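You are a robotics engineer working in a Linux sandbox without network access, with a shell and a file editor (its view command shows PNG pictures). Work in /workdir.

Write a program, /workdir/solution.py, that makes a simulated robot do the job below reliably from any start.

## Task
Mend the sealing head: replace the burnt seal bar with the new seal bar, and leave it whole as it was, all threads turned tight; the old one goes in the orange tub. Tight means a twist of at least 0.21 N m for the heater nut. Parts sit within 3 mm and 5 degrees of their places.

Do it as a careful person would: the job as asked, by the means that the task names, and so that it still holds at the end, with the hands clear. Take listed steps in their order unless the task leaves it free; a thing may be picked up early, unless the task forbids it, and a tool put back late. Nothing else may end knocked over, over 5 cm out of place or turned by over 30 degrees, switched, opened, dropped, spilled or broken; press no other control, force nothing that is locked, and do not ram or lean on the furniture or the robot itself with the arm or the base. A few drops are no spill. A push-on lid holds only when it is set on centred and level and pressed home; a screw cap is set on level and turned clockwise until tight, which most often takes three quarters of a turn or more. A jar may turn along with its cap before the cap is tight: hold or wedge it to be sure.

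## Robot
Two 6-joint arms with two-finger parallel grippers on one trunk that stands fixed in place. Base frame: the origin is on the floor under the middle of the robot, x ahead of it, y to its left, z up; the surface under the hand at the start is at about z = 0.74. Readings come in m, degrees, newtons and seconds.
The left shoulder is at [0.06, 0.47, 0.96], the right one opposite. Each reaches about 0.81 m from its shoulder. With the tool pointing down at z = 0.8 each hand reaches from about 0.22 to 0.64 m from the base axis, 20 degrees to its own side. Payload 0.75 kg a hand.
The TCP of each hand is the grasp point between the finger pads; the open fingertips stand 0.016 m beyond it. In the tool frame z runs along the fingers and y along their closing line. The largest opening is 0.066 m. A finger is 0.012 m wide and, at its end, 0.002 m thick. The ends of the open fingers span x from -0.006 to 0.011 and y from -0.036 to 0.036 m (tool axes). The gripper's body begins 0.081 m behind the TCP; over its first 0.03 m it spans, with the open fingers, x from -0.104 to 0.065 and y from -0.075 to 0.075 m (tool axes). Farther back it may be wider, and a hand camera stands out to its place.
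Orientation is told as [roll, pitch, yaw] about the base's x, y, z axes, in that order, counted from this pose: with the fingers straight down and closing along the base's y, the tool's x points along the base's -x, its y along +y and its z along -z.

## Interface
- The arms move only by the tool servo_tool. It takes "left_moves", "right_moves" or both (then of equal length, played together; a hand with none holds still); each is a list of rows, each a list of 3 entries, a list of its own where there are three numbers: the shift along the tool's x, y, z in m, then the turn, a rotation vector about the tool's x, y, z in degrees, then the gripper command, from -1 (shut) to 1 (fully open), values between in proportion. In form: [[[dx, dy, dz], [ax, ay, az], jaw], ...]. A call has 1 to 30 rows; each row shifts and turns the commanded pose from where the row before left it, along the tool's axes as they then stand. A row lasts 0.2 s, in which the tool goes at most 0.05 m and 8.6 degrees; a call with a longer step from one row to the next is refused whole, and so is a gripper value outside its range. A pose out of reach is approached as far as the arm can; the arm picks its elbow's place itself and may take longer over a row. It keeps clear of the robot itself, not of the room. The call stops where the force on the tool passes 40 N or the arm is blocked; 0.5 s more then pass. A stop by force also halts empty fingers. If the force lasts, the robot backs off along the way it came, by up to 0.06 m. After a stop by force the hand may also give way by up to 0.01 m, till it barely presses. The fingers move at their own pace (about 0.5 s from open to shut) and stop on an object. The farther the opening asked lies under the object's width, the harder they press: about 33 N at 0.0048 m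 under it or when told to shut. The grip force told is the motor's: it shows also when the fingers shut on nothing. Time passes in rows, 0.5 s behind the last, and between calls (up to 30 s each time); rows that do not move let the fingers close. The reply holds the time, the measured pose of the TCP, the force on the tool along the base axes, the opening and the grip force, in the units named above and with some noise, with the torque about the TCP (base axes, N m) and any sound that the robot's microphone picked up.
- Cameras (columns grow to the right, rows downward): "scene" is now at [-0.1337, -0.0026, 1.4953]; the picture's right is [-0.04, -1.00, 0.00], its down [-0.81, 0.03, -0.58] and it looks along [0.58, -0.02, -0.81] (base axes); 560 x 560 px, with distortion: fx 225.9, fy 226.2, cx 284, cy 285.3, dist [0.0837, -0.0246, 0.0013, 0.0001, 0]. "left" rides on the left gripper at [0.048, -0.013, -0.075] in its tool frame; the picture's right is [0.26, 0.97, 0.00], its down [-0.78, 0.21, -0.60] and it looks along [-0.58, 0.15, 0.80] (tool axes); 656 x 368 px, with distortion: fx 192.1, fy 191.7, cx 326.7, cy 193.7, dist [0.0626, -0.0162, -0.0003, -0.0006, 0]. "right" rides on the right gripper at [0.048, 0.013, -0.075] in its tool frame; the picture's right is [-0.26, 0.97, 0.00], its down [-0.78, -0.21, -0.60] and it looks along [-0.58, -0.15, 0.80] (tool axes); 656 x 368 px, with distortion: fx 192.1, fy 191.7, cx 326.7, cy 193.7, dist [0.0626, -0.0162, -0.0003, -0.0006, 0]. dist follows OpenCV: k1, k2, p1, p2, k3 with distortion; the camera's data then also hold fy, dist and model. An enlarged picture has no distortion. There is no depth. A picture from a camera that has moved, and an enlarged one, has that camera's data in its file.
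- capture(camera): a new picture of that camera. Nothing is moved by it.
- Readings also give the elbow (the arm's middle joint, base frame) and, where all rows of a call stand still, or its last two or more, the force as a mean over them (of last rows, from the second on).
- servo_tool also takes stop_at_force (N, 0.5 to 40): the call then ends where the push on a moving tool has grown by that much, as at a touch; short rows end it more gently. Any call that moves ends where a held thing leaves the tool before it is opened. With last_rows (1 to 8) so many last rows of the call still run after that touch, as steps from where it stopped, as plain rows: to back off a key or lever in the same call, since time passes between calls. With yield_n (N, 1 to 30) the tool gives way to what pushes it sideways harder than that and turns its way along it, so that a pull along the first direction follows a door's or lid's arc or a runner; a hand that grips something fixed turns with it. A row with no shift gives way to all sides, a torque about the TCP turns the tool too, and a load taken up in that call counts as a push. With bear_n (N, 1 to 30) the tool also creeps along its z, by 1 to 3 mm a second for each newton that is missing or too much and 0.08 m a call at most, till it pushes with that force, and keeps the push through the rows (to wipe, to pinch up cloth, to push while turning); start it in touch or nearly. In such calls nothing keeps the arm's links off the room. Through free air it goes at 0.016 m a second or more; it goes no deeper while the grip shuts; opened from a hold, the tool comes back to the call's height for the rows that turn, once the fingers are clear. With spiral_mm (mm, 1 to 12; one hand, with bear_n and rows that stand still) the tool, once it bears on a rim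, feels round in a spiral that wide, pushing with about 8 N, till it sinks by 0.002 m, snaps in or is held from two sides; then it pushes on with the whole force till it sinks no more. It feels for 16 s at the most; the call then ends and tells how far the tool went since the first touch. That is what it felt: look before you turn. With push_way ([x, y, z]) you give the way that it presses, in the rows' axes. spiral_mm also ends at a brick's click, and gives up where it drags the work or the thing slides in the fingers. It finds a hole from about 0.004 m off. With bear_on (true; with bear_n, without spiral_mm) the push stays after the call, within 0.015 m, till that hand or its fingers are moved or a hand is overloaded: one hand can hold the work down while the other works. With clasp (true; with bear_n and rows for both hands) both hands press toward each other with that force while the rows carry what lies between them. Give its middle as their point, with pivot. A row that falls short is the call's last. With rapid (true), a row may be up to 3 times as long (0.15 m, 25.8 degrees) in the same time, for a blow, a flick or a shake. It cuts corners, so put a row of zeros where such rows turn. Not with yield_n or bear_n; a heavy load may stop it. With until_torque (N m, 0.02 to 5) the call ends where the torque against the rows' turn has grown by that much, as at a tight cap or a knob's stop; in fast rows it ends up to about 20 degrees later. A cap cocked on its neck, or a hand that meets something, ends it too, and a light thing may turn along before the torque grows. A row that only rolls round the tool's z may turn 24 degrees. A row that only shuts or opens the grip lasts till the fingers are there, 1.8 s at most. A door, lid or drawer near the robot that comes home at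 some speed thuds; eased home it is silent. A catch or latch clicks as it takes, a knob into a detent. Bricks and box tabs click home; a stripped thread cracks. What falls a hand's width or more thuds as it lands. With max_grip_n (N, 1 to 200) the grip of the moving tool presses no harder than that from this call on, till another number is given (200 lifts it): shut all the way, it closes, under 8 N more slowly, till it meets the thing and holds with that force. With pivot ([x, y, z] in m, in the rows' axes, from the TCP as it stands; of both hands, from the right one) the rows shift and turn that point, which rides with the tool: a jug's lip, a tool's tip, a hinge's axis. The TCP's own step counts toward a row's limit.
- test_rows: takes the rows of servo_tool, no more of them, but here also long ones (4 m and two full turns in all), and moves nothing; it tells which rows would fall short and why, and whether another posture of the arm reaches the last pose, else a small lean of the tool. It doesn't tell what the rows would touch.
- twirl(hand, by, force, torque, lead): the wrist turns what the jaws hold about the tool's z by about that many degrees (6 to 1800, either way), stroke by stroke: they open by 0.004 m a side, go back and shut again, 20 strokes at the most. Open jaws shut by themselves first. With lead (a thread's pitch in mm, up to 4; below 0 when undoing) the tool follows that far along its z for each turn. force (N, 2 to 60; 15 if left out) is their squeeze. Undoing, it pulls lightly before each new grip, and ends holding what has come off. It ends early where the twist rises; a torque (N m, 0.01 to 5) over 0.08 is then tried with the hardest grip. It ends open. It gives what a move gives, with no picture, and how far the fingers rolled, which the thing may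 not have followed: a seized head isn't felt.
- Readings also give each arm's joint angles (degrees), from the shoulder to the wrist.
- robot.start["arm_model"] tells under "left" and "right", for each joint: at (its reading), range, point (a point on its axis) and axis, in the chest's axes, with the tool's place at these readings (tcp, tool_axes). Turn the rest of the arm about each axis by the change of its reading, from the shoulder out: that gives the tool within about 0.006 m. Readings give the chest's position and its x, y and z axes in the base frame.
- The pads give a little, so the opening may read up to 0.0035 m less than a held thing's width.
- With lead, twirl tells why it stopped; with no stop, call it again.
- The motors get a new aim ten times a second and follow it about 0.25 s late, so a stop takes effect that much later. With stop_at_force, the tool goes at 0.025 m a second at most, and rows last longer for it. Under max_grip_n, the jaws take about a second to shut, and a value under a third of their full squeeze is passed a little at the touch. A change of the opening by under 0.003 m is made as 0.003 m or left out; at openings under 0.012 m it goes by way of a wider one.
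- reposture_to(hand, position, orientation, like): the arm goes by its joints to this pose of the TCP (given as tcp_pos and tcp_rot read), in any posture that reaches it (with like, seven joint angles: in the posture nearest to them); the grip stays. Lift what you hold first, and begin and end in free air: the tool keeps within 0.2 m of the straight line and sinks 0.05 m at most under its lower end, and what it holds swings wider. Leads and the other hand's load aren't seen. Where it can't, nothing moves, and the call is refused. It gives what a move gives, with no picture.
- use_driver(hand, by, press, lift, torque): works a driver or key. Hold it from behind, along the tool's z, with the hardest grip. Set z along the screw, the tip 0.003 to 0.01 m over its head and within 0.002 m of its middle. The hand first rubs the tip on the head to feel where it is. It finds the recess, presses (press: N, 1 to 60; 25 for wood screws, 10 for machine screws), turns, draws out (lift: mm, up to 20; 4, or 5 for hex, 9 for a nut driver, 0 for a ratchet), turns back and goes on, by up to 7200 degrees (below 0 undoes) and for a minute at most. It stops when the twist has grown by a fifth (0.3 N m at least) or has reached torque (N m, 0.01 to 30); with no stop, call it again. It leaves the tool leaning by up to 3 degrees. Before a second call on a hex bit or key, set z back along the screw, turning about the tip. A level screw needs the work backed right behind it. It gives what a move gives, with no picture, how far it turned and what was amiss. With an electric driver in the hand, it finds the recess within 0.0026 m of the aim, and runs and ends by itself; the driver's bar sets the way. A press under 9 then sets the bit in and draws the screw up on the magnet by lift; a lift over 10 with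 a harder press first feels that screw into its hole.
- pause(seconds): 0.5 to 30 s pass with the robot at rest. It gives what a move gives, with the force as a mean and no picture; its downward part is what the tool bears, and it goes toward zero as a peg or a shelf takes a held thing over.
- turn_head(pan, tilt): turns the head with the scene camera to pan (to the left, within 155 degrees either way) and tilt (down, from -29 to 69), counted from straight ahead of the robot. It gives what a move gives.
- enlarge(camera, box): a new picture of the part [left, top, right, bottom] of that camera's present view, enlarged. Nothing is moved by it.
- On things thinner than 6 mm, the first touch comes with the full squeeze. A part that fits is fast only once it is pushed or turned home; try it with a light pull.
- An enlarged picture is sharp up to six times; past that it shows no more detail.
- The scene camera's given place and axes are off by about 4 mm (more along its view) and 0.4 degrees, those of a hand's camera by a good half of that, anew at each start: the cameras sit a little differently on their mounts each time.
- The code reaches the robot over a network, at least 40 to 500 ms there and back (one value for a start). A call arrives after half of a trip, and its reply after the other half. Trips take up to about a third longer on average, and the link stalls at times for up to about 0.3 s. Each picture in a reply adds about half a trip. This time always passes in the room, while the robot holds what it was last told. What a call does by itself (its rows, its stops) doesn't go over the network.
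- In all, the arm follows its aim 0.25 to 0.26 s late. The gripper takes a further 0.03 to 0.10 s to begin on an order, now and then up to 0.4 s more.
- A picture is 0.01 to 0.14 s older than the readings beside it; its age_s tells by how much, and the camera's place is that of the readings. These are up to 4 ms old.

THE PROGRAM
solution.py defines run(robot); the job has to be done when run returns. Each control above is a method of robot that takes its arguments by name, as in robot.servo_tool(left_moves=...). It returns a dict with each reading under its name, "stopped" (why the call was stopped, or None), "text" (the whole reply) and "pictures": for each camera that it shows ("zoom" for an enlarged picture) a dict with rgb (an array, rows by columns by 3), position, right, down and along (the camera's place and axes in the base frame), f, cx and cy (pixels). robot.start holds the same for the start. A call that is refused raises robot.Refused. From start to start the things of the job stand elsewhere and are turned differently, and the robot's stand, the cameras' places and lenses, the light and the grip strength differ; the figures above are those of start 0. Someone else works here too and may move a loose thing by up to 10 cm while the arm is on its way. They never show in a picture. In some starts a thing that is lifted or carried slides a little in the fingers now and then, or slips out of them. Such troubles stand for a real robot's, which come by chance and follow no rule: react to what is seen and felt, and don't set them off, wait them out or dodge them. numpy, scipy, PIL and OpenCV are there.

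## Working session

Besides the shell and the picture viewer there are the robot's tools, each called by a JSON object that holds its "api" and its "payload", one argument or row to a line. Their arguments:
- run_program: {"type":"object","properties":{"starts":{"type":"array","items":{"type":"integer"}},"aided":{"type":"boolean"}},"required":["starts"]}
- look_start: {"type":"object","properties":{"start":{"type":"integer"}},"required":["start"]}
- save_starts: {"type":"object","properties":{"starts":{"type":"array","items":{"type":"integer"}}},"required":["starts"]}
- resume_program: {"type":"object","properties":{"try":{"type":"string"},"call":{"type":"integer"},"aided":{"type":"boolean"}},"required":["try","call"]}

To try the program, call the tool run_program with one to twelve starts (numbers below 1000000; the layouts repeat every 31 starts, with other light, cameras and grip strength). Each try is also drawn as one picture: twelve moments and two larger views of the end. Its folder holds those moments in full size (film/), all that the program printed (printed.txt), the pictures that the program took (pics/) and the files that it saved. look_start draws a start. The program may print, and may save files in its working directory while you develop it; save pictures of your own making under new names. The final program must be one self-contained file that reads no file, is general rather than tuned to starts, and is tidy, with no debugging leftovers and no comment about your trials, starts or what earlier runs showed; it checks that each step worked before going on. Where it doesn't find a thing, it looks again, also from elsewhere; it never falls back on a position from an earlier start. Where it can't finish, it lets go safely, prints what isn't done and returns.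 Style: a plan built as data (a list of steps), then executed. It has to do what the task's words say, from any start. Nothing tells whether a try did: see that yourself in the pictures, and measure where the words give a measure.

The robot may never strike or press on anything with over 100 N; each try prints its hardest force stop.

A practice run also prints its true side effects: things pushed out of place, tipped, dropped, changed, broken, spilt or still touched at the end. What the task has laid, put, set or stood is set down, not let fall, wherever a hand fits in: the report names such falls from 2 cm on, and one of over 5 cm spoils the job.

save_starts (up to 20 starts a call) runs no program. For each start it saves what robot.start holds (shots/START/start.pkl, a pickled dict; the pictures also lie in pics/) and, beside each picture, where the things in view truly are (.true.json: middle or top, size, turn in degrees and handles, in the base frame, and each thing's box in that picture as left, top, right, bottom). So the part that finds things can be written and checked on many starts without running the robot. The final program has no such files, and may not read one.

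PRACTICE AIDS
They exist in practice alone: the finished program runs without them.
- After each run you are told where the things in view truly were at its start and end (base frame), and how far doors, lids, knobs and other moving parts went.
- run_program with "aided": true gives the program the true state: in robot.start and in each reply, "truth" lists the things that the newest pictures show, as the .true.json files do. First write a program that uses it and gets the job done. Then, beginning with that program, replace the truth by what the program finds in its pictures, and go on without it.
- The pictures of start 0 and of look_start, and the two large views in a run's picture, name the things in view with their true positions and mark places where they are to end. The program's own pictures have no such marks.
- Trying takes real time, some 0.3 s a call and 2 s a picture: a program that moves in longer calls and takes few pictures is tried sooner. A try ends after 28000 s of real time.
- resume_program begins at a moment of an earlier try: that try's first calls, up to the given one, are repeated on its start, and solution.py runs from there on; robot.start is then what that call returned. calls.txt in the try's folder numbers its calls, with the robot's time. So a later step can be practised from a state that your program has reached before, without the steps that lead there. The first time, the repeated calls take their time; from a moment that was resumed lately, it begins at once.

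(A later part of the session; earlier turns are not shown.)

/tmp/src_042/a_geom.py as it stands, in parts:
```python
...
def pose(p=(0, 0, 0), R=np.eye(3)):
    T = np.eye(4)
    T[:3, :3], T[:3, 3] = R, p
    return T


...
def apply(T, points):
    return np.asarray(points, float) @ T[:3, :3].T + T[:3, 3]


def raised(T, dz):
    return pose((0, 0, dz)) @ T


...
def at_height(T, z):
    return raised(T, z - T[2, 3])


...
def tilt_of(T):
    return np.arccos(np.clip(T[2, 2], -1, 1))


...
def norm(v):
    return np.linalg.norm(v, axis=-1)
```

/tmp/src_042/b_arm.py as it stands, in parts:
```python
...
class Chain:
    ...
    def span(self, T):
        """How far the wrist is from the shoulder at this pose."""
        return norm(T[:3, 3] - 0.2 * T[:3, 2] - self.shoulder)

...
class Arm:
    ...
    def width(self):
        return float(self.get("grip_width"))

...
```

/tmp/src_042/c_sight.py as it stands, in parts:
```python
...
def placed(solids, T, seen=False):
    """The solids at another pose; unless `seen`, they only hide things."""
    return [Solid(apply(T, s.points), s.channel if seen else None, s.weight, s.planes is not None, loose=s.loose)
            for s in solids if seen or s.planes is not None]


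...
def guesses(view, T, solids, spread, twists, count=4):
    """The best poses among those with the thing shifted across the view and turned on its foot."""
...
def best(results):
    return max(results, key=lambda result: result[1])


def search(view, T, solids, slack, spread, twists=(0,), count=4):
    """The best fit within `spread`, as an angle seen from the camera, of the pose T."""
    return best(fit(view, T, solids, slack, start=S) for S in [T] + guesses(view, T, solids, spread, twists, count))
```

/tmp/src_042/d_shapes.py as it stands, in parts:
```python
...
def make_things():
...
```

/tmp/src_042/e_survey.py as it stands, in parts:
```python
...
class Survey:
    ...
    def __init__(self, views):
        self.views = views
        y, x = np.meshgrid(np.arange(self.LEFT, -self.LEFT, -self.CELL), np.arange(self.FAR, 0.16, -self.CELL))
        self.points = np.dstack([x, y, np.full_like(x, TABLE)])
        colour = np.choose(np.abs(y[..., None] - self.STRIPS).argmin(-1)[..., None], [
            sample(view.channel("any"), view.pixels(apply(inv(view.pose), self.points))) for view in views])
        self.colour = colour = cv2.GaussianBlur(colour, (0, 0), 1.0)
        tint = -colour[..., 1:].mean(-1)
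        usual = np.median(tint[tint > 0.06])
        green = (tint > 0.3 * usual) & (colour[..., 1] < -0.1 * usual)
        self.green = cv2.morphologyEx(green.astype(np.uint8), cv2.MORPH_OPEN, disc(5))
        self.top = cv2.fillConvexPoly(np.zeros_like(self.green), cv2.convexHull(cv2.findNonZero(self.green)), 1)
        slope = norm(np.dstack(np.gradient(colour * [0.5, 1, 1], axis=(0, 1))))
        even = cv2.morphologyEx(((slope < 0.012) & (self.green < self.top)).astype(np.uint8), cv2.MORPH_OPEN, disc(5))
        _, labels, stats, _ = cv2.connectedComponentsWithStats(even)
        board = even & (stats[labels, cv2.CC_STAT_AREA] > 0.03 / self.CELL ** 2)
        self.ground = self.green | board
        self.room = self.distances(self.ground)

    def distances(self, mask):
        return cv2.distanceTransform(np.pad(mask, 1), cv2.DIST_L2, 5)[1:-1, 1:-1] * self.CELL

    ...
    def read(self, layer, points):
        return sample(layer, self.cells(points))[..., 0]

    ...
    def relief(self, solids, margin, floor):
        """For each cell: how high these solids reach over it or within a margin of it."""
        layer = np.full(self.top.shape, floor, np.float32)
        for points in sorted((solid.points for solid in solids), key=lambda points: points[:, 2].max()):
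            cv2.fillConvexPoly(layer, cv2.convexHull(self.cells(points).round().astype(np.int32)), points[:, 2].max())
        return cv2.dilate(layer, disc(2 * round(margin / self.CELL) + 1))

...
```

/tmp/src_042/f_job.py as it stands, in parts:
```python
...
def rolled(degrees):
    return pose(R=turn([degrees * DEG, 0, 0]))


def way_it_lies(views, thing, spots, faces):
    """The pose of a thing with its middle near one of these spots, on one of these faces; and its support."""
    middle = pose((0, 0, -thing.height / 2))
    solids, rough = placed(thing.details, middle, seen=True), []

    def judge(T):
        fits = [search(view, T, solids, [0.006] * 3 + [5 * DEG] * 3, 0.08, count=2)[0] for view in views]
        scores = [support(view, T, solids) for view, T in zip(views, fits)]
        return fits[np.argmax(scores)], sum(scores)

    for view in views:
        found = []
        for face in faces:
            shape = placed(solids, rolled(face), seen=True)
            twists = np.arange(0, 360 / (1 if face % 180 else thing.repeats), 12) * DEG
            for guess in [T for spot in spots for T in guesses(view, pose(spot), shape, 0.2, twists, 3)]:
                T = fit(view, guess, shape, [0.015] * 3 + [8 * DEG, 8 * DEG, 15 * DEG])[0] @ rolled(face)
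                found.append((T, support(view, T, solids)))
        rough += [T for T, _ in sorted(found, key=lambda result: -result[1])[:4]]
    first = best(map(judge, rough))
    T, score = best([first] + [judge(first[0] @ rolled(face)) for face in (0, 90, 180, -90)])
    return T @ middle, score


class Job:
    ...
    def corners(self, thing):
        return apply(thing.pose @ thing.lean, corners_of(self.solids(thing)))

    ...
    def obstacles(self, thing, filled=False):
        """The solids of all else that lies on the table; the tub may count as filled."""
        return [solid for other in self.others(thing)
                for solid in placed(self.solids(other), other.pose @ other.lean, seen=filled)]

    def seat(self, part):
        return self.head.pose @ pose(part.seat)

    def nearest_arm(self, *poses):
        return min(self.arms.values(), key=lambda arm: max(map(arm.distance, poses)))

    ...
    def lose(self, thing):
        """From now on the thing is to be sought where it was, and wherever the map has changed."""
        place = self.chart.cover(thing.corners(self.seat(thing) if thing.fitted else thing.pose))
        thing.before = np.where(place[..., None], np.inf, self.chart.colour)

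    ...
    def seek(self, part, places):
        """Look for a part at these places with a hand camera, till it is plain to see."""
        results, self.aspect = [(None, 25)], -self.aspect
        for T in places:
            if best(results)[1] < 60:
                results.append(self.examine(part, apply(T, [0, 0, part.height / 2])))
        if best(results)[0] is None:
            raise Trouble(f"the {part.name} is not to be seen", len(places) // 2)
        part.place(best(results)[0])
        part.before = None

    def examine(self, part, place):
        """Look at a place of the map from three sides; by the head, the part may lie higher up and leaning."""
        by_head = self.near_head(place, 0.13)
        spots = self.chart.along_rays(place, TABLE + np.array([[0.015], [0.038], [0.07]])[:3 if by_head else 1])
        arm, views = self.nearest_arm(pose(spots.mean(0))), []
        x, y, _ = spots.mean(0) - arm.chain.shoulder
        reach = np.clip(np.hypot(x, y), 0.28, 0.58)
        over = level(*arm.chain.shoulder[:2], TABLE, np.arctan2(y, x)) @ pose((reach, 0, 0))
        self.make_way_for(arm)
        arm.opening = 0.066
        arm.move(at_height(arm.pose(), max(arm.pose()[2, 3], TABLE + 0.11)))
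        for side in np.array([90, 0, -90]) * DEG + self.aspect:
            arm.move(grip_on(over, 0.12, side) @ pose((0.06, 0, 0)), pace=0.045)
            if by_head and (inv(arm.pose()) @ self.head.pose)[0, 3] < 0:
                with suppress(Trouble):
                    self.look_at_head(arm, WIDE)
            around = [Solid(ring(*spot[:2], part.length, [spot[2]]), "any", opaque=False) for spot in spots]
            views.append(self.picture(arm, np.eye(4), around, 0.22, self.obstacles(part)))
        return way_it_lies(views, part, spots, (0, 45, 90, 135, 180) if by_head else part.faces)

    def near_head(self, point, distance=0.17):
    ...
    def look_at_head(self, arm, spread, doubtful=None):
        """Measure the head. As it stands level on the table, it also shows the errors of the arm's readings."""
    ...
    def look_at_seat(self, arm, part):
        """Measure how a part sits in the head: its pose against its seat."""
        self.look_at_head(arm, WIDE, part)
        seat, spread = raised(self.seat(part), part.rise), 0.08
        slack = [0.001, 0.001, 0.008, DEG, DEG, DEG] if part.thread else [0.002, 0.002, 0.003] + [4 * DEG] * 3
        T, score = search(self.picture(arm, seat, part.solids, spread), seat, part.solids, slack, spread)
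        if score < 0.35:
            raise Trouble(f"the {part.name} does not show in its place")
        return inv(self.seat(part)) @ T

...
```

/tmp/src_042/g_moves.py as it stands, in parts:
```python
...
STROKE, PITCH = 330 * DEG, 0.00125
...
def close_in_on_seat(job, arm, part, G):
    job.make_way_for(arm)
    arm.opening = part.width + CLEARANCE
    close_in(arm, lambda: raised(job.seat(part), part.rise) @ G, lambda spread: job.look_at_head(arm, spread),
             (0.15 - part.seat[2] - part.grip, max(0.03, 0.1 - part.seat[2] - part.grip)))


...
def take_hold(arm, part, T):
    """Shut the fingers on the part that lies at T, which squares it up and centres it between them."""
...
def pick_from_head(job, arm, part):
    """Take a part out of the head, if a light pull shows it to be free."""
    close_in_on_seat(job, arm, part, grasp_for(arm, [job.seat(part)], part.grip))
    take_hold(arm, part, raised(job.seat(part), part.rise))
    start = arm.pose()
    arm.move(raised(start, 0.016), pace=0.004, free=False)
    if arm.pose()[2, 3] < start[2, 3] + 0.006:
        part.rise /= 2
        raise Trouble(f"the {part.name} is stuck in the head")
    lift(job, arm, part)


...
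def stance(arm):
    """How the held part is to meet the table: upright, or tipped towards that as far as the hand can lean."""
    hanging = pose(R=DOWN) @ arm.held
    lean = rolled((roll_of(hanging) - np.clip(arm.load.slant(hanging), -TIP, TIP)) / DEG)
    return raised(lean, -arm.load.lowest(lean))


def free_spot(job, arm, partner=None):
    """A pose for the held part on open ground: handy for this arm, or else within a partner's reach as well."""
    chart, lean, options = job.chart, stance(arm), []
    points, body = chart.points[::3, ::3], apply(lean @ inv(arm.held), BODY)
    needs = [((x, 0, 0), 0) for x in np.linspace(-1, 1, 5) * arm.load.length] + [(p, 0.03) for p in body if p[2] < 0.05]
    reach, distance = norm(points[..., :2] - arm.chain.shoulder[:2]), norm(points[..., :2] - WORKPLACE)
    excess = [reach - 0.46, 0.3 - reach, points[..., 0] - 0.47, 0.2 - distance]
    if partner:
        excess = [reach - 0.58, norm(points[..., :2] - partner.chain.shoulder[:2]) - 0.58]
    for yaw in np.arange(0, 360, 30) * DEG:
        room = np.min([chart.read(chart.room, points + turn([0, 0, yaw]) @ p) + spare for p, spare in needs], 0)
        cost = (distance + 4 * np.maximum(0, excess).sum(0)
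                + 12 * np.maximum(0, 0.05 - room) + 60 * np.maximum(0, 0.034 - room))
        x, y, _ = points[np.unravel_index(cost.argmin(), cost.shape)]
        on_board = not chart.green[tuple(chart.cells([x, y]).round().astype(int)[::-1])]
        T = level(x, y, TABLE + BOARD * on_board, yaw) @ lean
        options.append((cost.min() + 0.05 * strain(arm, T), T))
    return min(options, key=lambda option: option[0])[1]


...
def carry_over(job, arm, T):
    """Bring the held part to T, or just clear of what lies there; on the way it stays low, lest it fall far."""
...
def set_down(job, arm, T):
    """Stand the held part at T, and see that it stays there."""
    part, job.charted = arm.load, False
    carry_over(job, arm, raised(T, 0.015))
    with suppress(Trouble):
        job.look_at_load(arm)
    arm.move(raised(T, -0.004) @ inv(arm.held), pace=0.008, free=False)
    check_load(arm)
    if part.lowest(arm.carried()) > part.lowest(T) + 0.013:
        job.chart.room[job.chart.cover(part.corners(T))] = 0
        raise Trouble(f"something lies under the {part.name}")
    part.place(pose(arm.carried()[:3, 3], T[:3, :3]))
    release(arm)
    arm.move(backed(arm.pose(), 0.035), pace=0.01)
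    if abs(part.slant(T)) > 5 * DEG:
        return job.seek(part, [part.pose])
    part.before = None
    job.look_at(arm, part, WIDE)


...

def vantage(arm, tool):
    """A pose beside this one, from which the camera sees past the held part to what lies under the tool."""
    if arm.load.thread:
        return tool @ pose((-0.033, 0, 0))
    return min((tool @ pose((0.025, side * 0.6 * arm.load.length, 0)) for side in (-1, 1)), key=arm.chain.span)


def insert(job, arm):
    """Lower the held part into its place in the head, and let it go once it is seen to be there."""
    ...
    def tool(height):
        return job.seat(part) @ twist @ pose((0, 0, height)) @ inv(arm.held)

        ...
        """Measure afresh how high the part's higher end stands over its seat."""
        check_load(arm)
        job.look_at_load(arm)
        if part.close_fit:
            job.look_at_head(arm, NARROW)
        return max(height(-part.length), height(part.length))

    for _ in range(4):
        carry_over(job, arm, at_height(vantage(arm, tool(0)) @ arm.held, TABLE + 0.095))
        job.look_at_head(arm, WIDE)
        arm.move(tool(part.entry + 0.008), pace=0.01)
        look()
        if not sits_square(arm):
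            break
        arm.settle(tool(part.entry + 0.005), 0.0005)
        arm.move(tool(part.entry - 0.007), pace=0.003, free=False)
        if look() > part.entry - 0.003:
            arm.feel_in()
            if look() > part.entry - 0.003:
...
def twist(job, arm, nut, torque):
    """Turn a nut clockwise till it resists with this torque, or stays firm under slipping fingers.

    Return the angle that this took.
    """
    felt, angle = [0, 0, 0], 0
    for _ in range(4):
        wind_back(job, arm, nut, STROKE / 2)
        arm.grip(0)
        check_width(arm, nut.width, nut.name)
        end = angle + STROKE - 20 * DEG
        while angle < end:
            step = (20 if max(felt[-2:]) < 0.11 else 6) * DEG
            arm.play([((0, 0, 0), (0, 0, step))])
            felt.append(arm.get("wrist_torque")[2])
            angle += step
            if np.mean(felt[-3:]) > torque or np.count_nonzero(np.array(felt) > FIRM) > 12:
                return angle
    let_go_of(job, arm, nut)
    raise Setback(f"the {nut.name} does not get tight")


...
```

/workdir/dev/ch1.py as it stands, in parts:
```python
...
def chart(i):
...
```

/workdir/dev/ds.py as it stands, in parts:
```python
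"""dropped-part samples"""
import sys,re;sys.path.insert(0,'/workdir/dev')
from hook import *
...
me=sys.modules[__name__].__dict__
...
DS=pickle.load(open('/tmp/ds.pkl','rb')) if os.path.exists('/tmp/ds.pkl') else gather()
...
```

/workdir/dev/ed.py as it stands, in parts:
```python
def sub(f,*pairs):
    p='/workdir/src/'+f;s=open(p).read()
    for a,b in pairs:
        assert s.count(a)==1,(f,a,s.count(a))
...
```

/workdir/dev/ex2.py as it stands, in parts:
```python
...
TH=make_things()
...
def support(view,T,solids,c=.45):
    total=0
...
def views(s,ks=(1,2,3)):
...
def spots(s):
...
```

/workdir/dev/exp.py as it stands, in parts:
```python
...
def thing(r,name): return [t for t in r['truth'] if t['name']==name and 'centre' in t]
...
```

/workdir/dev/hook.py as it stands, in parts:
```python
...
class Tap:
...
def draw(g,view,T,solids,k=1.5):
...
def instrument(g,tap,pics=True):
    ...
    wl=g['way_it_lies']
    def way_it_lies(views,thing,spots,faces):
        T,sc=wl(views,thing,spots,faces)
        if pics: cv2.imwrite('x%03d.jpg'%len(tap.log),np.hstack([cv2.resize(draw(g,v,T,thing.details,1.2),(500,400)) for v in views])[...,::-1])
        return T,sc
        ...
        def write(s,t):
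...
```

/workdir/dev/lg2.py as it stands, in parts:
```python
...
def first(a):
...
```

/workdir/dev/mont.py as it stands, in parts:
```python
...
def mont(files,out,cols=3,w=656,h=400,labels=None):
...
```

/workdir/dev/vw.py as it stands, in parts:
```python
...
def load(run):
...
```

```bash
cd /workdir; cat > /tmp/e3.py <<'EOF'
import sys,re;sys.path.insert(0,'/workdir/dev')
from ed import sub
sub('e_survey.py',('''        self.room = self.distances(self.ground)
''',''))
sub('g_moves.py',
('''    chart, lean, options = job.chart, stance(arm), []
''','''    chart, lean, options = job.chart, stance(arm), []
    space = chart.distances(chart.ground * (chart.relief(job.obstacles(arm.load), 0, 0) == 0))
'''),
('chart.read(chart.room, ','chart.read(space, '),
('job.chart.room[job','job.chart.ground[job'),
('''def vantage(arm, tool):
    """A pose beside this one, from which the camera sees past the held part to what lies under the tool."""
    if arm.load.thread:
        return tool @ pose((-0.033, 0, 0))
    return min((tool @ pose((0.025, side * 0.6 * arm.load.length, 0)) for side in (-1, 1)), key=arm.chain.span)
''','''def look_past_load(job, arm, tool):
    """Measure the head from beside this pose of the tool: first well clear of the held part, then closer by."""
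    shifts = [(-0.033, 0, 0)] if arm.load.thread else [(0.025, side * 0.6 * arm.load.length, 0) for side in (-1, 1)]
    shift = np.array(min(shifts, key=lambda shift: arm.chain.span(tool @ pose(shift))))
    for stretch, spread in ((2, WIDE), (1, NARROW)):
        carry_over(job, arm, at_height(tool @ pose(shift * [1, stretch, 1]) @ arm.held, TABLE + 0.095))
        job.look_at_head(arm, spread)
'''),
('''        carry_over(job, arm, at_height(vantage(arm, tool(0)) @ arm.held, TABLE + 0.095))
        job.look_at_head(arm, WIDE)
''','''        look_past_load(job, arm, tool(0))
'''),
('''        end = angle + STROKE - 20 * DEG
        while angle < end:
''','''        end, least = angle + STROKE - 20 * DEG, arm.width() - 0.0006
        while angle < end and arm.width() > least:
'''),
('''                return angle
    let_go_of''','''                return angle
        if max(felt[-3:]) > torque:
            return angle
    let_go_of'''),
('''    Return the angle that this took.
''','''    A stroke also ends where the fingers begin to roll off the nut. Return the angle that it all took.
'''))
EOF
python3 /tmp/e3.py; cat /tmp/rex8.txt | tail -5; cat dev/ds.py dev/ex4.py
```

```text
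"""dropped-part samples"""
import sys,re;sys.path.insert(0,'/workdir/dev')
from hook import *
from mont import mont
exec(build())
me=sys.modules[__name__].__dict__
def gather():
    out=[]
    for d in sorted(glob.glob('/workdir/runs/04[01]_*')):
        S=pickle.load(open(d+'/samples.pkl','rb'));L=pickle.load(open(d+'/log.pkl','rb'))[1]
        calls=[int(m.group(1)) for l in open(d+'/printed.txt') if l.startswith('DROP') and 'no pick' not in l and (m:=re.search(r':(\d+)\]$',l.strip()))]
        for s,n in zip(S,calls):
            s['id']=d.split('start')[1]+':%d'%n
            if L[n-1][2].get('truth') and len(s['views'])==5 and s['t'] and s['t']['centre'][2]>.7: out.append(s)
    pickle.dump(out,open('/tmp/ds.pkl','wb'));return out
def view(r):
    v=View.__new__(View);v.rgb=r['rgb'];v.size=np.array(v.rgb.shape[1::-1]);v.pose=r['pose'];v.f=r['f'];v.centre=r['centre'];v.dist=None;v.channels={};v.screens=[Solid(p) for p in r['screens']];return v
DS=pickle.load(open('/tmp/ds.pkl','rb')) if os.path.exists('/tmp/ds.pkl') else gather()
def crop(s,k,r=.05,im=None,z=1):
    v=view(s['views'][k]);c=apply(inv(v.pose),np.array(s['t']['centre'])+s['views'][k]['delta']);u=(v.pixels(c)*z).astype(int);R=int(r/c[2]*v.f[0]*z)
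    return np.pad(v.rgb if im is None else im,((R+300,R+300),(R+300,R+300),(0,0)))[u[1]+300:u[1]+300+2*R,u[0]+300:u[0]+300+2*R]
if __name__=='__main__':
    import collections;print(collections.Counter(s['name'] for s in DS))
    for key,f in(('nut','a'),('new bar','b')):
        X=[(i,s) for i,s in enumerate(DS) if key in s['name']]
        mont([crop(s,1,.035 if key=='nut' else .05) for i,s in X],f+'.png',9,210,210,['%d %s t%d'%(i,s['id'],s['t']['tilt']) for i,s in X])
from ex3 import *
def barm(ch,w):
    return [Solid(box(0.0296,(-0.0118,0.0118),(.003,0.0197),0.0006),ch,1),
      *[Solid(box(.0285,ys,(0,.003)),'any',.5*w) for ys in((-.0105,-.008),(.008,.0105))],
      *faces(.0293,.0115,(.0033,.0196),.6*w),*[mark(ring(x,0,.0024,[.0199],12),'any',3*w) for x in(-.018,.018)]]
MODEL.update({'new bar':barm('yellow',1),'burnt bar':barm('dark',.5)})
def support(view,T,solids):
    total=0
    for solid,_,uv,normals,worth in outline(view,inv(view.pose)@T,solids,3.0):
        offset,strength=edges(view.channel(solid.channel),uv,normals,3)
        total+=worth@(np.clip((strength-.04)/.1,0,1)*(np.abs(offset)<1.5)-.3)
    return total
def examine(V,th,S,sp,near,log=None):
    mid=pose((0,0,th.height/2));S=placed(S,inv(mid),True);tip=(12 if near else 4)*DEG
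    def judge(T):
        fits=[search(v,T,S,[.006]*3+[5*DEG]*3,.08,count=2)[0] for v in V];sc=[support(v,F,S) for v,F in zip(V,fits)]
        if log is not None: log.append((fits,sc))
        return fits[np.argmax(sc)],sum(sc)
    rough=[]
    for v in V:
        R=[]
        for face in (0,45,90,135,180) if near else (0,45,90,180) if th.thread else (0,90,180):
            lean=pose(R=turn([face*DEG,0,0]));so=placed(S,lean,True)
            tw=np.arange(0,360/(th.repeats if face%180==0 else 1),15 if th.thread else 10)*DEG
            for p in sp:
                for G in guesses(v,pose(p),so,WIDE,tw,3):
                    T=fit(v,G,so,[.015]*3+[tip,tip,15*DEG])[0];R.append((T@lean,support(v,T,so)))
        rough+=[T for T,_ in sorted(R,key=lambda r:-r[1])[:4]]
    r=best(map(judge,rough))
    return best([r]+[judge(r[0]@pose(R=turn([a*DEG,0,0]))) for a in(0,90,180,-90)])
def one(i):
    s=DS[i];th=TH[s['name']];V=views(s);sp,near=spots(s);t0=time.time();log=[]
    T,e=examine(V,th,MODEL[th.name],sp,near,log);c=np.array(s['t']['centre'])+s['views'][1]['delta']
    alt=max([-99]+[sum(sc) for F,sc in log if F[np.argmax(sc)][:3,2]@T[:3,2]<.8])
    print(i,s['name'],s['t']['tilt'],'z%.0f'%((c[2]-.74)*1000),'ok' if abs(tilt_of(T)/DEG-s['t']['tilt'])<15 else 'XXX','t%.0f d%.0f e%.0f alt %.0f'%(tilt_of(T)/DEG,norm(T[:3,3]-c)*1000,e,alt),'%.0fs'%(time.time()-t0),flush=True)
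    return i,T,e,log
if __name__=='__main__':
    with mp.Pool(2) as P: R=P.map(one,[i for i in IDS if 'bar' in DS[i]['name']],1)
    pickle.dump(R,open('/tmp/ex4.pkl','wb'))
```

```bash
cd /workdir; cat > /tmp/e4.py <<'EOF'
import sys,re;sys.path.insert(0,'/workdir/dev')
from ed import sub
sub('g_moves.py',
('''    """Measure the head from beside this pose of the tool: first well clear of the held part, then closer by."""
    shifts = [(-0.033, 0, 0)] if arm.load.thread else [(0.025, side * 0.6 * arm.load.length, 0) for side in (-1, 1)]
    shift = np.array(min(shifts, key=lambda shift: arm.chain.span(tool @ pose(shift))))
    for stretch, spread in ((2, WIDE), (1, NARROW)):
        carry_over(job, arm, at_height(tool @ pose(shift * [1, stretch, 1]) @ arm.held, TABLE + 0.095))
        job.look_at_head(arm, spread)
''','''    """Measure the head from beside this pose of the tool; past a long part, from farther off at first."""
    aside = 0.6 * arm.load.length * np.sign((inv(tool) @ pose(arm.chain.shoulder))[1, 3])
    shifts = [(-0.033, 0, 0)] if arm.load.thread else [(0, 2 * aside, 0), (0.025, aside, 0)]
    for shift, spread in zip(shifts, (WIDE, NARROW)):
        carry_over(job, arm, at_height(tool @ pose(shift) @ arm.held, TABLE + 0.095))
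        job.look_at_head(arm, spread)
'''))
EOF
python3 /tmp/e4.py; sleep 240; cat /tmp/rex8.txt | tail -5; cat dev/ex3.py | head -30; sed -n 1,30p dev/ex2.py
```

```text
tighten the left nut
try both nuts once more
see that the block still lies flat
push the head back to its place
The sealing head is mended.
from ex2 import *
def faces(half_x,half_y,zs,w=.5):
    return [mark(box(half_x,(-half_y,half_y),(z,z)),"any",w) for z in zs]
NUT2=[Solid(ring(0,0,0.0149,[0.006,0.018],24),"any",0.4),Solid(ring(0,0,0.0087,[0,0.006]),"any",.5),
      *[mark(ring(0,0,r,[z],24),"any",w) for r,z,w in((.0149,.018,1),(.0149,.006,1),(.0042,.018,2),(.0045,0,2))]]
def barm(ch):
    return [Solid(box(0.0296,(-0.0118,0.0118),(.003,0.0197),0.0006),ch,.7),
      *[Solid(box(.0285,ys,(0,.003)),'any',.5) for ys in((-.0105,-.008),(.008,.0105))],
      *faces(.0293,.0115,(.0033,.0196),.7),*[mark(ring(x,0,.0024,[.0199],12),'any',2) for x in(-.018,.018)]]
BLOCK2=[Solid(box(0.07,(-0.0147,0.0147),(0,0.0184)),"red",.5),*faces(.07,.0147,(0,.0184)),
    Solid(box(0.0305,(-0.0114,0.0114),(0.018,0.0265),0.001),"any",1),*screws((-0.02,0.02),0,0.0269,0.0026,"yellow"),
    *[m for z in(0,.0184) for m in screws((-STUD_X,STUD_X),0,z,0.0048,"any")]]
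MODEL={'new bar':barm('any'),'burnt bar':barm('any'),'heater block':BLOCK2,'left nut':NUT2,'right nut':NUT2}
def spots(s):
    rng=np.random.default_rng(int(s['id'].replace(':','')));c=np.array(s['t']['centre'])+s['views'][1]['delta']+np.r_[rng.normal(0,.004,2),0]
    eye=s['after'][1]['pose'][:3,3];near=norm(c[:2]-s['head'][:2,3])<.13
    return [eye+(c-eye)*(z-eye[2])/(c[2]-eye[2]) for z in TABLE+np.array((.015,.038,.07) if near else (.015,))],near
def hyps(v,th,S,sp,near):
    R=[]
    for face in (0,45,90,135,180) if near else (0,45,90,180) if th.thread else (0,90,180):
        lean=pose(R=turn([face*DEG,0,0]))@pose((0,0,-th.height/2));so=placed(S,lean,True)
        tw=np.arange(0,360/(th.repeats if face%180==0 else 1),15 if th.thread else 10)*DEG
        for p in sp:
            for G in guesses(v,pose(p),so,WIDE,tw,3):
                T,sc=fit(v,G,so,[.015]*3+[(12 if near else 4)*DEG]*2+[15*DEG]);R.append((T@lean,support(v,T,so,.3)))
    return sorted(R,key=lambda r:-r[1])
def raw(view,T,solids):
    out=[]
    for k,(solid,_,uv,normals,worth) in enumerate(outline(view,inv(view.pose)@T,solids,3.0)):
        offset,strength=edges(view.channel(solid.channel),uv,normals,3)
from ds import *
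import multiprocessing as mp
cv2.setNumThreads(1)
TH=make_things()
def barm(ch):
    return [Solid(box(0.0296,(-0.0118,0.0118),(.003,0.0197),0.0006),ch),
      *[Solid(box(.0285,ys,(0,.003)),'any',.5) for ys in((-.0105,-.008),(.008,.0105))],
      *[mark(box(0.029,(-0.0113,0.0113),(z,z)),"any",.5) for z in(.003,.0196)],
      *[mark(box(0.029,(y-1e-5,y),(.0035,.0193)),"any",.5) for y in(-.0118,.0118)],
      *[mark(ring(x,0,.0024,[.0199],12),'any',2) for x in(-.018,.018)]]
MODEL={'new bar':barm('yellow'),'burnt bar':barm('any'),'heater block':BLOCK+screws((-STUD_X,STUD_X),0,-.0007,.0048,'dark'),'left nut':NUT,'right nut':NUT}
def support(view,T,solids,c=.45):
    total=0
    for solid,_,uv,normals,worth in outline(view,inv(view.pose)@T,solids,3.0):
        offset,strength=edges(view.channel(solid.channel),uv,normals,3)
        total+=worth@(np.clip((strength-.06)/.12,0,1)*(np.abs(offset)<1.5)-c)
    return total
def head_solids(s):
    for t in TH.values(): t.fitted=t.name in s['fitted']
    parts=[so for p in TH.values() if p.fitted for so in placed(p.solids,pose(p.seat))]
    return CARRIER+parts+([] if TH['heater block'].fitted else POCKET)
def views(s,ks=(1,2,3)):
    V=[]
    for k in ks:
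        v=view(s['views'][k]);v.head=s['views'][k]['head']
        v.screens+=placed(head_solids(s),inv(v.pose)@v.head);V.append(v)
    return V
def spots(s):
    rng=np.random.default_rng(int(s['id'].replace(':','')));c=np.array(s['t']['centre'])+s['views'][1]['delta']+np.r_[rng.normal(0,.004,2),0]
    eye=s['after'][1]['pose'][:3,3];near=norm(c[:2]-s['head'][:2,3])<.13
```

```bash
cd /workdir/dev; cat > ex5.py <<'EOF'
from ex2 import *
import ex3
def lies(views, thing, spots, faces, t1, t2, rounds, taken=np.ones((1,3))*9):
    middle = pose((0, 0, -thing.height / 2))
    solids, rough = placed(thing.details, middle, seen=True), []
    def merit(view,T): return me['support'](view,T,solids)*(norm(taken-T[:3,3]).min()>.02)
    def judge(T):
        fits = [search(view, T, solids, [0.006] * 3 + [t2 * DEG] * 3, 0.08, count=2)[0] for view in views]
        scores = [merit(view, T) for view, T in zip(views, fits)]
        return fits[np.argmax(scores)], sum(scores)
    for view in views:
        found = []
        for face in faces:
            shape = placed(solids, rolled(face), seen=True)
            twists = np.arange(0, 360 / (1 if face % 180 else thing.repeats), 12) * DEG
            for guess in [T for spot in spots for T in guesses(view, pose(spot), shape, 0.2, twists, 3)]:
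                T = fit(view, guess, shape, [0.015] * 3 + [t1 * DEG, t1 * DEG, 15 * DEG])[0] @ rolled(face)
                found.append((T, merit(view, T)))
        rough += [T for T, _ in sorted(found, key=lambda result: -result[1])[:4]]
    first = best(map(judge, rough))
    for k in range(rounds): first = best([first] + [judge(first[0] @ rolled(face)) for face in (0, 90, 180, -90)])
    return first
VAR=[(8,5,1),(20,5,1),(20,10,1),(20,10,2),(30,15,1)]
def one(e):
    th=TH[e['name']];V=[view(r) for r in e['views']];out=''
    for v in VAR:
        T,sc=lies(V,th,e['spots'],e['faces'],*v);out+=' | %3.0f t%3.0f %s'%(sc,tilt_of(T)/DEG,(T[:3,3]*1000).round().astype(int))
    print(e['call'],out,[(x['centre'],x['tilt']) for x in e['truth'][NAMES[th.name]]][0],flush=True)
if __name__=='__main__':
    E=pickle.load(open('/workdir/runs/ex_042_start8.pkl','rb'))
    with mp.Pool(2) as P: P.map(one,[E[i] for i in (0,1,2,3)],1)
EOF
time python3 ex5.py
```

```text
516  |   5 t135 [330  10 779] |   7 t 46 [332  10 779] |   8 t135 [329  10 779] |   8 t135 [329  10 779] |  12 t175 [298  -3 752] ([0.33, 0.107, 0.754], 160)
507  |  25 t175 [327 109 754] | 157 t160 [328 110 755] | 162 t160 [328 110 755] | 162 t160 [328 110 755] | 160 t160 [328 110 755] ([0.33, 0.107, 0.754], 160)
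526  |   7 t179 [321  38 793] |  10 t175 [318  39 793] |  13 t173 [321  39 793] |  13 t173 [321  39 793] |   7 t 48 [331  10 772] ([0.33, 0.107, 0.754], 160)
538  |   7 t 45 [346 -67 791] |   3 t 90 [350 -50 756] |   7 t  2 [308 -52 755] |   7 t  2 [308 -52 755] |  19 t136 [345 -68 791] ([0.33, 0.107, 0.754], 160)
real	2m39.004s
user	4m55.393s
sys	0m5.604s
```

```bash
cd /workdir; cat > /tmp/e5.py <<'EOF'
import sys,re;sys.path.insert(0,'/workdir/dev')
from ed import sub
sub('f_job.py',
('''def way_it_lies(views, thing, spots, faces):
    """The pose of a thing with its middle near one of these spots, on one of these faces; and its support."""
    middle = pose((0, 0, -thing.height / 2))
    solids, rough = placed(thing.details, middle, seen=True), []

    def judge(T):
        fits = [search(view, T, solids, [0.006] * 3 + [5 * DEG] * 3, 0.08, count=2)[0] for view in views]
        scores = [support(view, T, solids) for view, T in zip(views, fits)]
''','''def way_it_lies(views, thing, spots, faces, taken):
    """A thing's pose, on one of these faces and near one of these spots but not a taken one; and its support."""
    middle = pose((0, 0, -thing.height / 2))
    solids, rough = placed(thing.details, middle, seen=True), []

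    def merit(view, T):
        return support(view, T, solids) * (norm(taken - T[:3, 3]).min() > 0.018)

    def judge(T):
        fits = [search(view, T, solids, [0.006] * 3 + [10 * DEG] * 3, 0.08, count=2)[0] for view in views]
        scores = list(map(merit, views, fits))
'''),
('[8 * DEG, 8 * DEG, 15 * DEG])[0] @ rolled(face)','[20 * DEG] * 3)[0] @ rolled(face)'),
('found.append((T, support(view, T, solids)))','found.append((T, merit(view, T)))'),
('[(None, 25)]','[(None, 30)]'),
('''        return way_it_lies(views, part, spots, (0, 45, 90, 135, 180) if by_head else part.faces)
''','''        taken = np.array([apply(self.place_of(other), [0, 0, other.height / 2]) for other in self.things.values()
                          if other.alone and other is not part and (other.fitted or other.pose is not None)])
        return way_it_lies(views, part, spots, (0, 45, 90, 135, 180) if by_head else part.faces, taken)
'''),
('''    def nearest_arm(self''','''    def place_of(self, thing):
        return raised(self.seat(thing), thing.rise) if thing.fitted else thing.pose

    def nearest_arm(self'''),
('thing.corners(self.seat(thing) if thing.fitted else thing.pose)','thing.corners(self.place_of(thing))'),
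('seat, spread = raised(self.seat(part), part.rise), 0.08','seat, spread = self.place_of(part), 0.08'))
sub('g_moves.py',('lambda: raised(job.seat(part), part.rise) @ G','lambda: job.place_of(part) @ G'),
('take_hold(arm, part, raised(job.seat(part), part.rise))','take_hold(arm, part, job.place_of(part))'))
s=open('/workdir/dev/hook.py').read()
s=s.replace("def way_it_lies(views,thing,spots,faces):\n        T,sc=wl(views,thing,spots,faces)","""EX=[]
    def way_it_lies(views,thing,spots,faces,taken):
        T,sc=wl(views,thing,spots,faces,taken)
        EX.append(dict(views=[dict(rgb=v.rgb,pose=v.pose,f=v.f,centre=v.centre,screens=[s.points for s in v.screens]) for v in views],name=thing.name,spots=spots,faces=faces,taken=taken,r=(T,sc),truth=dict(tap.truth),call=len(tap.log)));pickle.dump(EX,open('ex.pkl','wb'))""")
open('/workdir/dev/hook.py','w').write(s)
EOF
python3 /tmp/e5.py; cd dev; cat > ex6.py <<'EOF'
from ds import *
import ex2,ex3,multiprocessing as mp
TH=make_things()
def one(i):
    s=DS[i];th=TH[s['name']];V=ex2.views(s);sp,near=ex3.spots(s);t0=time.time()
    T,e=way_it_lies(V,th,np.array(sp),(0,45,90,135,180) if near else th.faces,np.ones((1,3))*9);c=np.array(s['t']['centre'])+s['views'][1]['delta']
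    return '%d %s %d z%.0f %s t%.0f d%.0f e%.0f %.0fs'%(i,s['name'],s['t']['tilt'],(c[2]-.74)*1000,'ok' if abs(tilt_of(T)/DEG-s['t']['tilt'])<15 else 'XXX',tilt_of(T)/DEG,norm(apply(T,[0,0,th.height/2])-c)*1000,e,time.time()-t0)
if __name__=='__main__':
    with mp.Pool(2) as P:
        for r in P.imap(one,range(len(DS))): print(r,flush=True)
EOF
timeout 570 python3 ex6.py > /tmp/ex6.txt 2>&1; wc -l /tmp/ex6.txt; cat /tmp/ex6.txt | paste - - - | column -t -s$'\t'
```

```text
100 /tmp/ex6.txtbash: column: command not found
```

```bash
cat /tmp/ex6.txt | paste - - - 
```

```text
0 left nut 90 z23 ok t91 d6 e95 8s	1 left nut 90 z37 XXX t134 d42 e-3 18s	2 left nut 90 z23 ok t90 d1 e102 8s
3 left nut 90 z37 ok t90 d4 e117 19s	4 left nut 0 z17 ok t0 d1 e233 8s	5 left nut 0 z17 ok t0 d34 e-21 7s
6 left nut 0 z31 ok t0 d1 e226 22s	7 left nut 90 z23 XXX t134 d8 e1 7s	8 left nut 0 z17 ok t0 d4 e134 7s
9 left nut 46 z13 ok t46 d5 e194 9s	10 left nut 90 z15 ok t91 d5 e125 9s	11 left nut 180 z9 ok t178 d7 e180 9s
12 left nut 90 z15 ok t88 d5 e100 24s	13 left nut 180 z17 ok t178 d3 e196 8s	14 left nut 180 z9 XXX t130 d30 e-33 8s
15 left nut 46 z13 ok t46 d4 e215 9s	16 left nut 0 z17 ok t1 d5 e236 9s	17 left nut 180 z9 ok t179 d3 e241 9s
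18 left nut 0 z17 ok t1 d4 e258 8s	19 left nut 0 z17 ok t1 d5 e228 8s	20 left nut 0 z17 ok t1 d2 e246 7s
21 left nut 90 z15 ok t89 d2 e101 15s	22 left nut 0 z17 ok t1 d3 e242 6s	23 left nut 0 z17 ok t0 d4 e248 7s
24 left nut 24 z76 ok t23 d3 e220 11s	25 left nut 0 z17 XXX t90 d42 e2 4s	26 left nut 46 z21 ok t46 d7 e176 6s
27 left nut 46 z21 ok t46 d7 e171 7s	28 new bar 0 z18 ok t2 d6 e272 9s	29 new bar 90 z12 ok t89 d8 e105 8s
30 new bar 90 z20 ok t90 d4 e112 8s	31 right nut 180 z9 ok t179 d8 e193 6s	32 right nut 180 z9 ok t179 d4 e194 6s
33 heater block 0 z35 ok t0 d6 e174 34s	34 heater block 97 z37 ok t99 d5 e66 34s	35 heater block 90 z15 ok t93 d6 e155 10s
36 heater block 180 z13 ok t178 d6 e128 11s	37 burnt bar 136 z38 ok t137 d5 e103 24s	38 burnt bar 90 z12 ok t88 d5 e95 8s
39 new bar 172 z40 ok t173 d4 e132 23s	40 new bar 11 z37 ok t9 d5 e200 22s	41 left nut 180 z17 ok t180 d3 e156 6s
42 new bar 90 z20 XXX t173 d4 e82 8s	43 new bar 0 z18 ok t1 d5 e270 8s	44 new bar 0 z18 ok t3 d2 e249 8s
45 left nut 0 z17 ok t1 d5 e211 6s	46 new bar 0 z18 ok t1 d5 e266 8s	47 new bar 0 z18 ok t2 d4 e234 8s
48 new bar 0 z18 ok t2 d5 e265 8s	49 left nut 0 z17 ok t1 d7 e219 6s	50 new bar 0 z18 ok t3 d4 e250 8s
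51 new bar 90 z20 ok t91 d5 e122 8s	52 new bar 180 z18 ok t177 d4 e135 8s	53 right nut 180 z9 ok t179 d4 e231 13s
54 right nut 180 z9 ok t179 d2 e214 5s	55 heater block 0 z13 ok t0 d5 e176 10s	56 heater block 90 z15 ok t89 d6 e143 32s
57 heater block 0 z21 ok t1 d1 e177 10s	58 heater block 3 z17 ok t4 d2 e182 10s	59 burnt bar 99 z37 ok t94 d9 e59 23s
60 burnt bar 90 z20 ok t91 d6 e116 8s	61 new bar 180 z38 ok t175 d5 e74 22s	62 new bar 90 z34 ok t83 d3 e58 22s
63 new bar 90 z12 ok t91 d19 e72 24s	64 new bar 90 z20 ok t90 d5 e134 8s	65 left nut 180 z17 ok t179 d2 e163 6s
66 new bar 90 z20 ok t91 d1 e116 8s	67 new bar 90 z20 ok t98 d3 e91 8s	68 new bar 180 z18 ok t172 d1 e101 8s
69 right nut 90 z15 ok t91 d4 e114 5s	70 right nut 0 z9 ok t0 d2 e245 5s	71 heater block 0 z35 ok t0 d1 e165 32s
72 heater block 0 z13 ok t1 d7 e199 10s	73 heater block 0 z13 ok t4 d3 e179 10s	74 heater block 0 z13 ok t2 d4 e152 10s
75 left nut 0 z17 ok t1 d2 e212 5s	76 new bar 0 z18 ok t2 d3 e233 8s	77 new bar 90 z20 ok t90 d4 e104 7s
78 new bar 90 z20 ok t87 d4 e98 7s	79 right nut 90 z15 ok t91 d2 e121 5s	80 left nut 0 z17 ok t1 d3 e240 6s
81 new bar 90 z20 XXX t177 d46 e46 7s	82 new bar 90 z20 ok t89 d5 e144 7s	83 new bar 90 z20 ok t92 d8 e124 7s
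84 right nut 90 z15 ok t92 d6 e100 5s	85 left nut 90 z23 ok t90 d3 e96 5s	86 new bar 180 z18 ok t177 d2 e128 7s
87 new bar 180 z18 ok t177 d2 e127 7s	88 right nut 0 z9 ok t1 d3 e229 5s	89 right nut 180 z9 ok t179 d1 e206 5s
90 heater block 180 z13 ok t179 d3 e148 10s	91 heater block 0 z13 ok t2 d6 e180 10s	92 heater block 0 z13 ok t0 d3 e174 10s
93 heater block 0 z13 ok t1 d5 e178 10s	94 burnt bar 90 z12 ok t90 d4 e110 8s	95 burnt bar 90 z20 ok t88 d3 e110 7s
96 new bar 19 z35 ok t19 d2 e235 22s	97 new bar 180 z10 ok t172 d6 e103 8s	98 new bar 170 z37 ok t169 d6 e114 22s
99 new bar 180 z18 ok t178 d5 e117 8s		
```

```bash
cd /workdir/dev; grep -n "IDS" ex2.py ex3.py | head -3; cat > ex7.py <<'EOF'
from ex5 import *
import ex3
VAR=[(8,5,1),(14,5,1),(20,5,1),(20,10,1),(20,10,2)]
def one(i):
    s=DS[i];th=TH[s['name']];V=views(s);sp,near=ex3.spots(s);c=np.array(s['t']['centre'])+s['views'][1]['delta'];out=''
    for v in VAR:
        T,e=lies(V,th,np.array(sp),(0,45,90,135,180) if near else th.faces,*v);out+=' | t%3.0f d%2.0f e%3.0f'%(tilt_of(T)/DEG,norm(T[:3,3]-c)*1000,e)
    print(i,s['name'],s['t']['tilt'],out,flush=True)
if __name__=='__main__':
    with mp.Pool(2) as P: P.map(one,[1,5,7,14,25,42,81],1)
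EOF
sed -i "s/me\['support'\]/SUP/; s/^import ex3/import ds;SUP=ds.support/" ex5.py; python3 ex7.py; python3 - <<'EOF'
from ds import *
mont([view(DS[i]['views'][k]).rgb for i in (1,5,7,14,25,42,81) for k in (1,2,3)],'/tmp/m.png',6,310,240,['%d'%i for i in (1,5,7,14,25,42,81) for k in (1,2,3)])
EOF
```

```text
ex3.py:48:IDS=[i for i in range(len(DS)) if i not in(5,14,25)]
ex3.py:50:    with mp.Pool(2) as P: R=P.map(one,IDS,1)
5 left nut 0  | t  0 d34 e-21 | t  0 d58 e125 | t  0 d34 e-21 | t  0 d34 e-21 | t  0 d34 e-21
7 left nut 90  | t 45 d13 e-17 | t 46 d11 e-11 | t 45 d10 e -8 | t 87 d14 e-15 | t178 d11 e -8
1 left nut 90  | t  0 d32 e  0 | t 89 d42 e  8 | t 44 d48 e  4 | t179 d42 e  4 | t179 d42 e  7
25 left nut 0  | t180 d43 e  4 | t 90 d37 e -0 | t 90 d37 e -0 | t 90 d37 e -0 | t 90 d37 e -0
14 left nut 180  | t177 d 3 e-50 | t 51 d32 e-31 | t129 d30 e-31 | t134 d30 e-21 | t134 d30 e-21
42 new bar 90  | t174 d 4 e 72 | t174 d 4 e 76 | t 79 d 2 e 65 | t 82 d 2 e 73 | t 90 d 4 e100
81 new bar 90  | t178 d44 e 34 | t178 d37 e 45 | t106 d34 e 24 | t177 d46 e 45 | t177 d46 e 45
```

View /tmp/m.png

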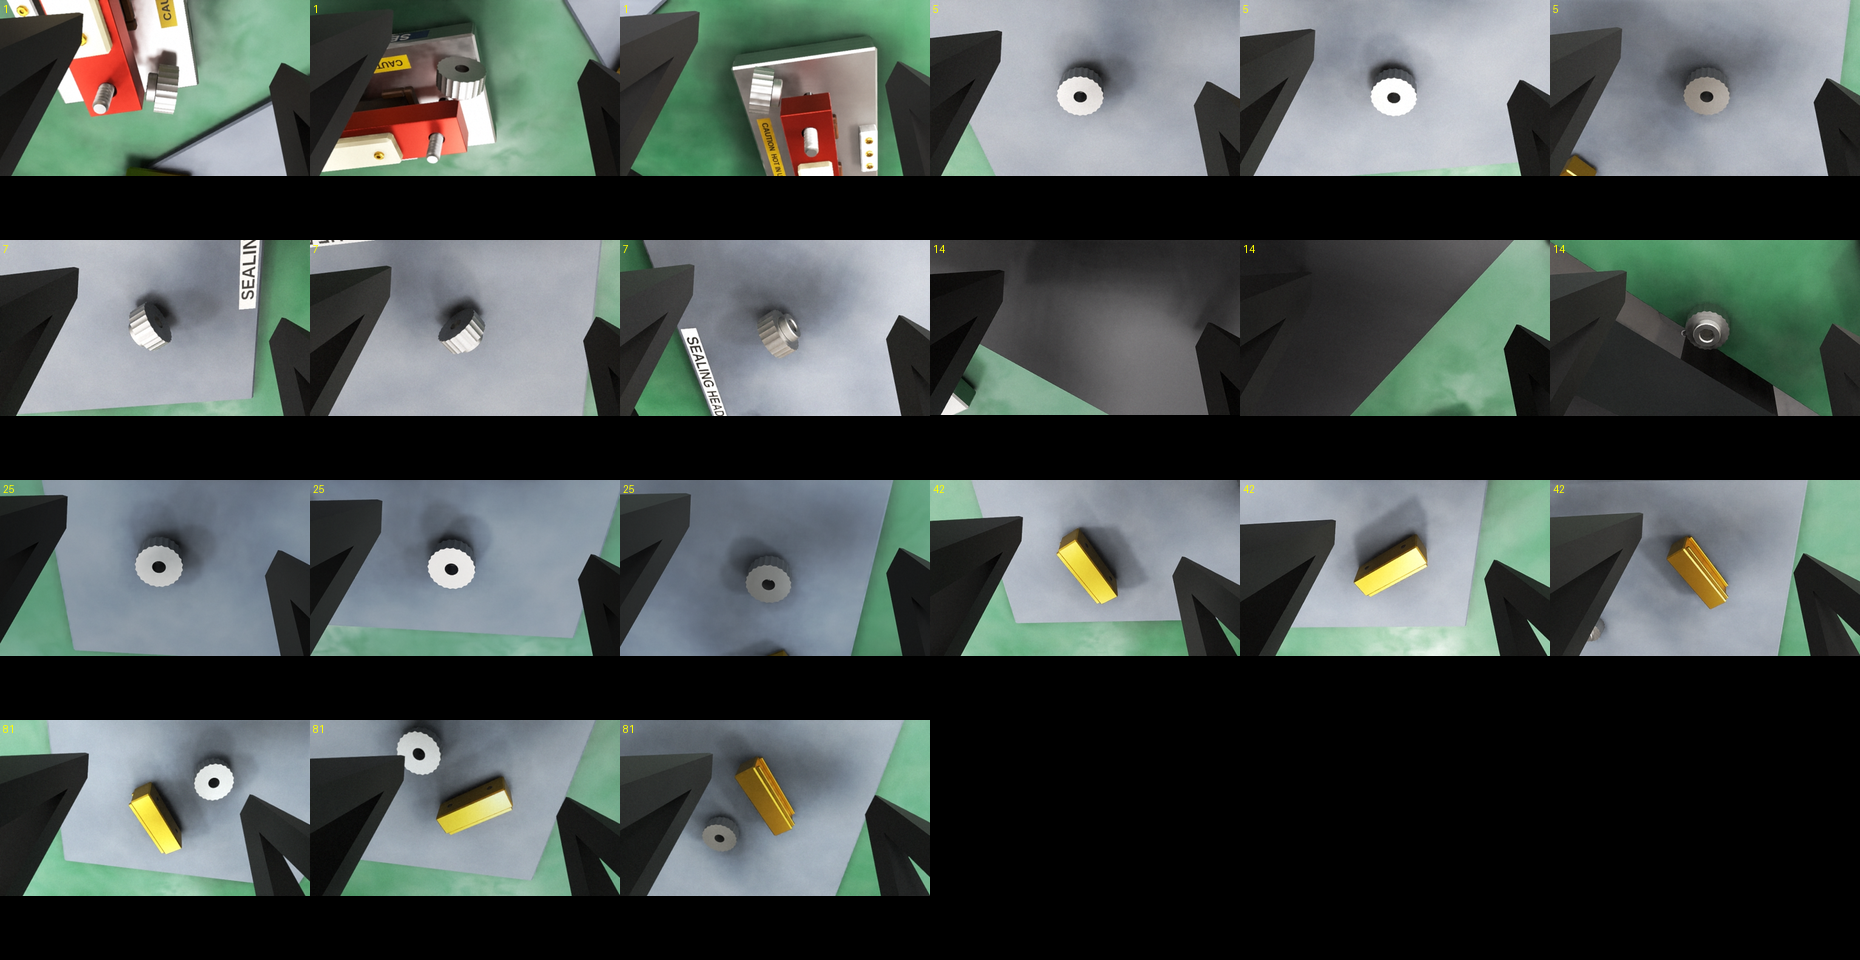

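```bash
cd /workdir/dev; sed -n 30,51p ex3.py; cat > /tmp/q2.py <<'EOF'
import sys;sys.path.insert(0,'/workdir/dev')
from ds import *
import ex2,ex3,ex4
TH=make_things();ims=[]
for i in (1,7,42,81):
    s=DS[i];th=TH[s['name']];V=ex2.views(s);sp,near=ex3.spots(s);c=np.array(s['t']['centre'])+s['views'][1]['delta']
    log=[];T,e=ex4.examine(V,th,th.details,sp,near,log);print(i,'t%.0f d%.0f e%.0f'%(tilt_of(T)/DEG,norm(T[:3,3]-c)*1000,e),'spot',norm(np.array(sp)-c).round(3),[ [round(x) for x in sc] for F,sc in log])
    F,sc=max(log,key=lambda r:sum(r[1]))
    ims+=[draw(me,v,f,placed(th.details,pose((0,0,-th.height/2)),True)) for v,f in zip(V,F)]
mont(ims,'/tmp/m.png',3,600,340)
EOF
python3 /tmp/q2.py
```

```text
        offset,strength=edges(view.channel(solid.channel),uv,normals,3)
        _,cross=edges(view.channel(solid.channel),uv+offset[:,None]*normals,normals[:,::-1]*[1,-1],3)
        out.append(np.c_[np.full(len(uv),solids.index(solid)),worth,offset,strength,cross])
    return np.vstack(out+[np.zeros((0,5))])
def one(i):
    s=DS[i];th=TH[s['name']];S=MODEL[th.name];V=views(s);sp,near=spots(s);t0=time.time()
    H=[hyps(v,th,S,sp,near) for v in V];mid=pose((0,0,th.height/2));SM=placed(S,inv(mid),True);X=[]
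    for k,h in enumerate(H):
        kept=[]
        for T,e in h:
            T=T@mid
            if len(kept)<6 and not any(norm(T[:3,3]-K[:3,3])<.012 and T[:3,2]@K[:3,2]>.94 and (th.thread or abs(T[:3,0]@K[:3,0])>.97) for K in kept): kept.append(T)
        for T in kept:
            P=[]
            for j,v in enumerate(V):
                P.append(T if j==k else search(v,T,SM,[.006]*3+[5*DEG]*3,.08,count=2)[0])
            X.append(dict(k=k,P=P,raw=[raw(v,T,SM) for v,T in zip(V,P)]))
    return i,X,time.time()-t0
IDS=[i for i in range(len(DS)) if i not in(5,14,25)]
if __name__=='__main__':
    with mp.Pool(2) as P: R=P.map(one,IDS,1)
    pickle.dump(R,open('/tmp/ex3.pkl','wb'))
1 t90 d4 e99 spot [0.03 0.01 0.04] [[2, -40, -28], [2, -48, -44], [3, -20, -17], [1, -17, -14], [20, 59, 20], [-36, 14, -21], [0, 7, -6], [0, 9, -4], [-21, -24, 2], [-16, -6, 1], [-23, -7, 0], [-5, -6, -2], [20, 54, 22], [-10, -6, -9], [15, 20, 15], [-7, -11, -17]]
7 t90 d2 e107 spot [0.02] [[2, -19, -30], [1, -24, -22], [4, -15, -24], [-16, -11, -19], [-18, -2, -16], [-10, 9, -12], [-13, -19, -22], [-3, -18, -12], [42, 40, 23], [4, -15, -12], [-3, -2, -15], [5, -7, -14], [43, 39, 25], [-21, -12, -18], [16, 10, 2], [-14, -22, -29]]
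42 t93 d4 e66 spot [0.01] [[7, -4, 30], [-5, -5, 33], [12, 14, 8], [-6, -14, -6], [-15, -1, -5], [-3, 3, 23], [-9, -8, -4], [1, 5, 26], [0, 3, 30], [1, 12, -4], [-11, -2, -3], [-31, -26, -15], [17, 25, 21], [3, 22, 42], [5, -2, -11], [2, 7, 22]]
81 t89 d34 e51 spot [0.01] [[2, 4, -3], [-12, -24, -7], [-13, 6, -15], [-13, -14, -29], [10, 19, 20], [-23, 6, 13], [-25, -19, -28], [-34, -22, -27], [-15, -7, 1], [-7, 16, 16], [-27, 6, 8], [-35, -23, -22], [16, 17, 18], [-16, 38, 29], [-32, 8, 0], [-2, 2, -3]]
```

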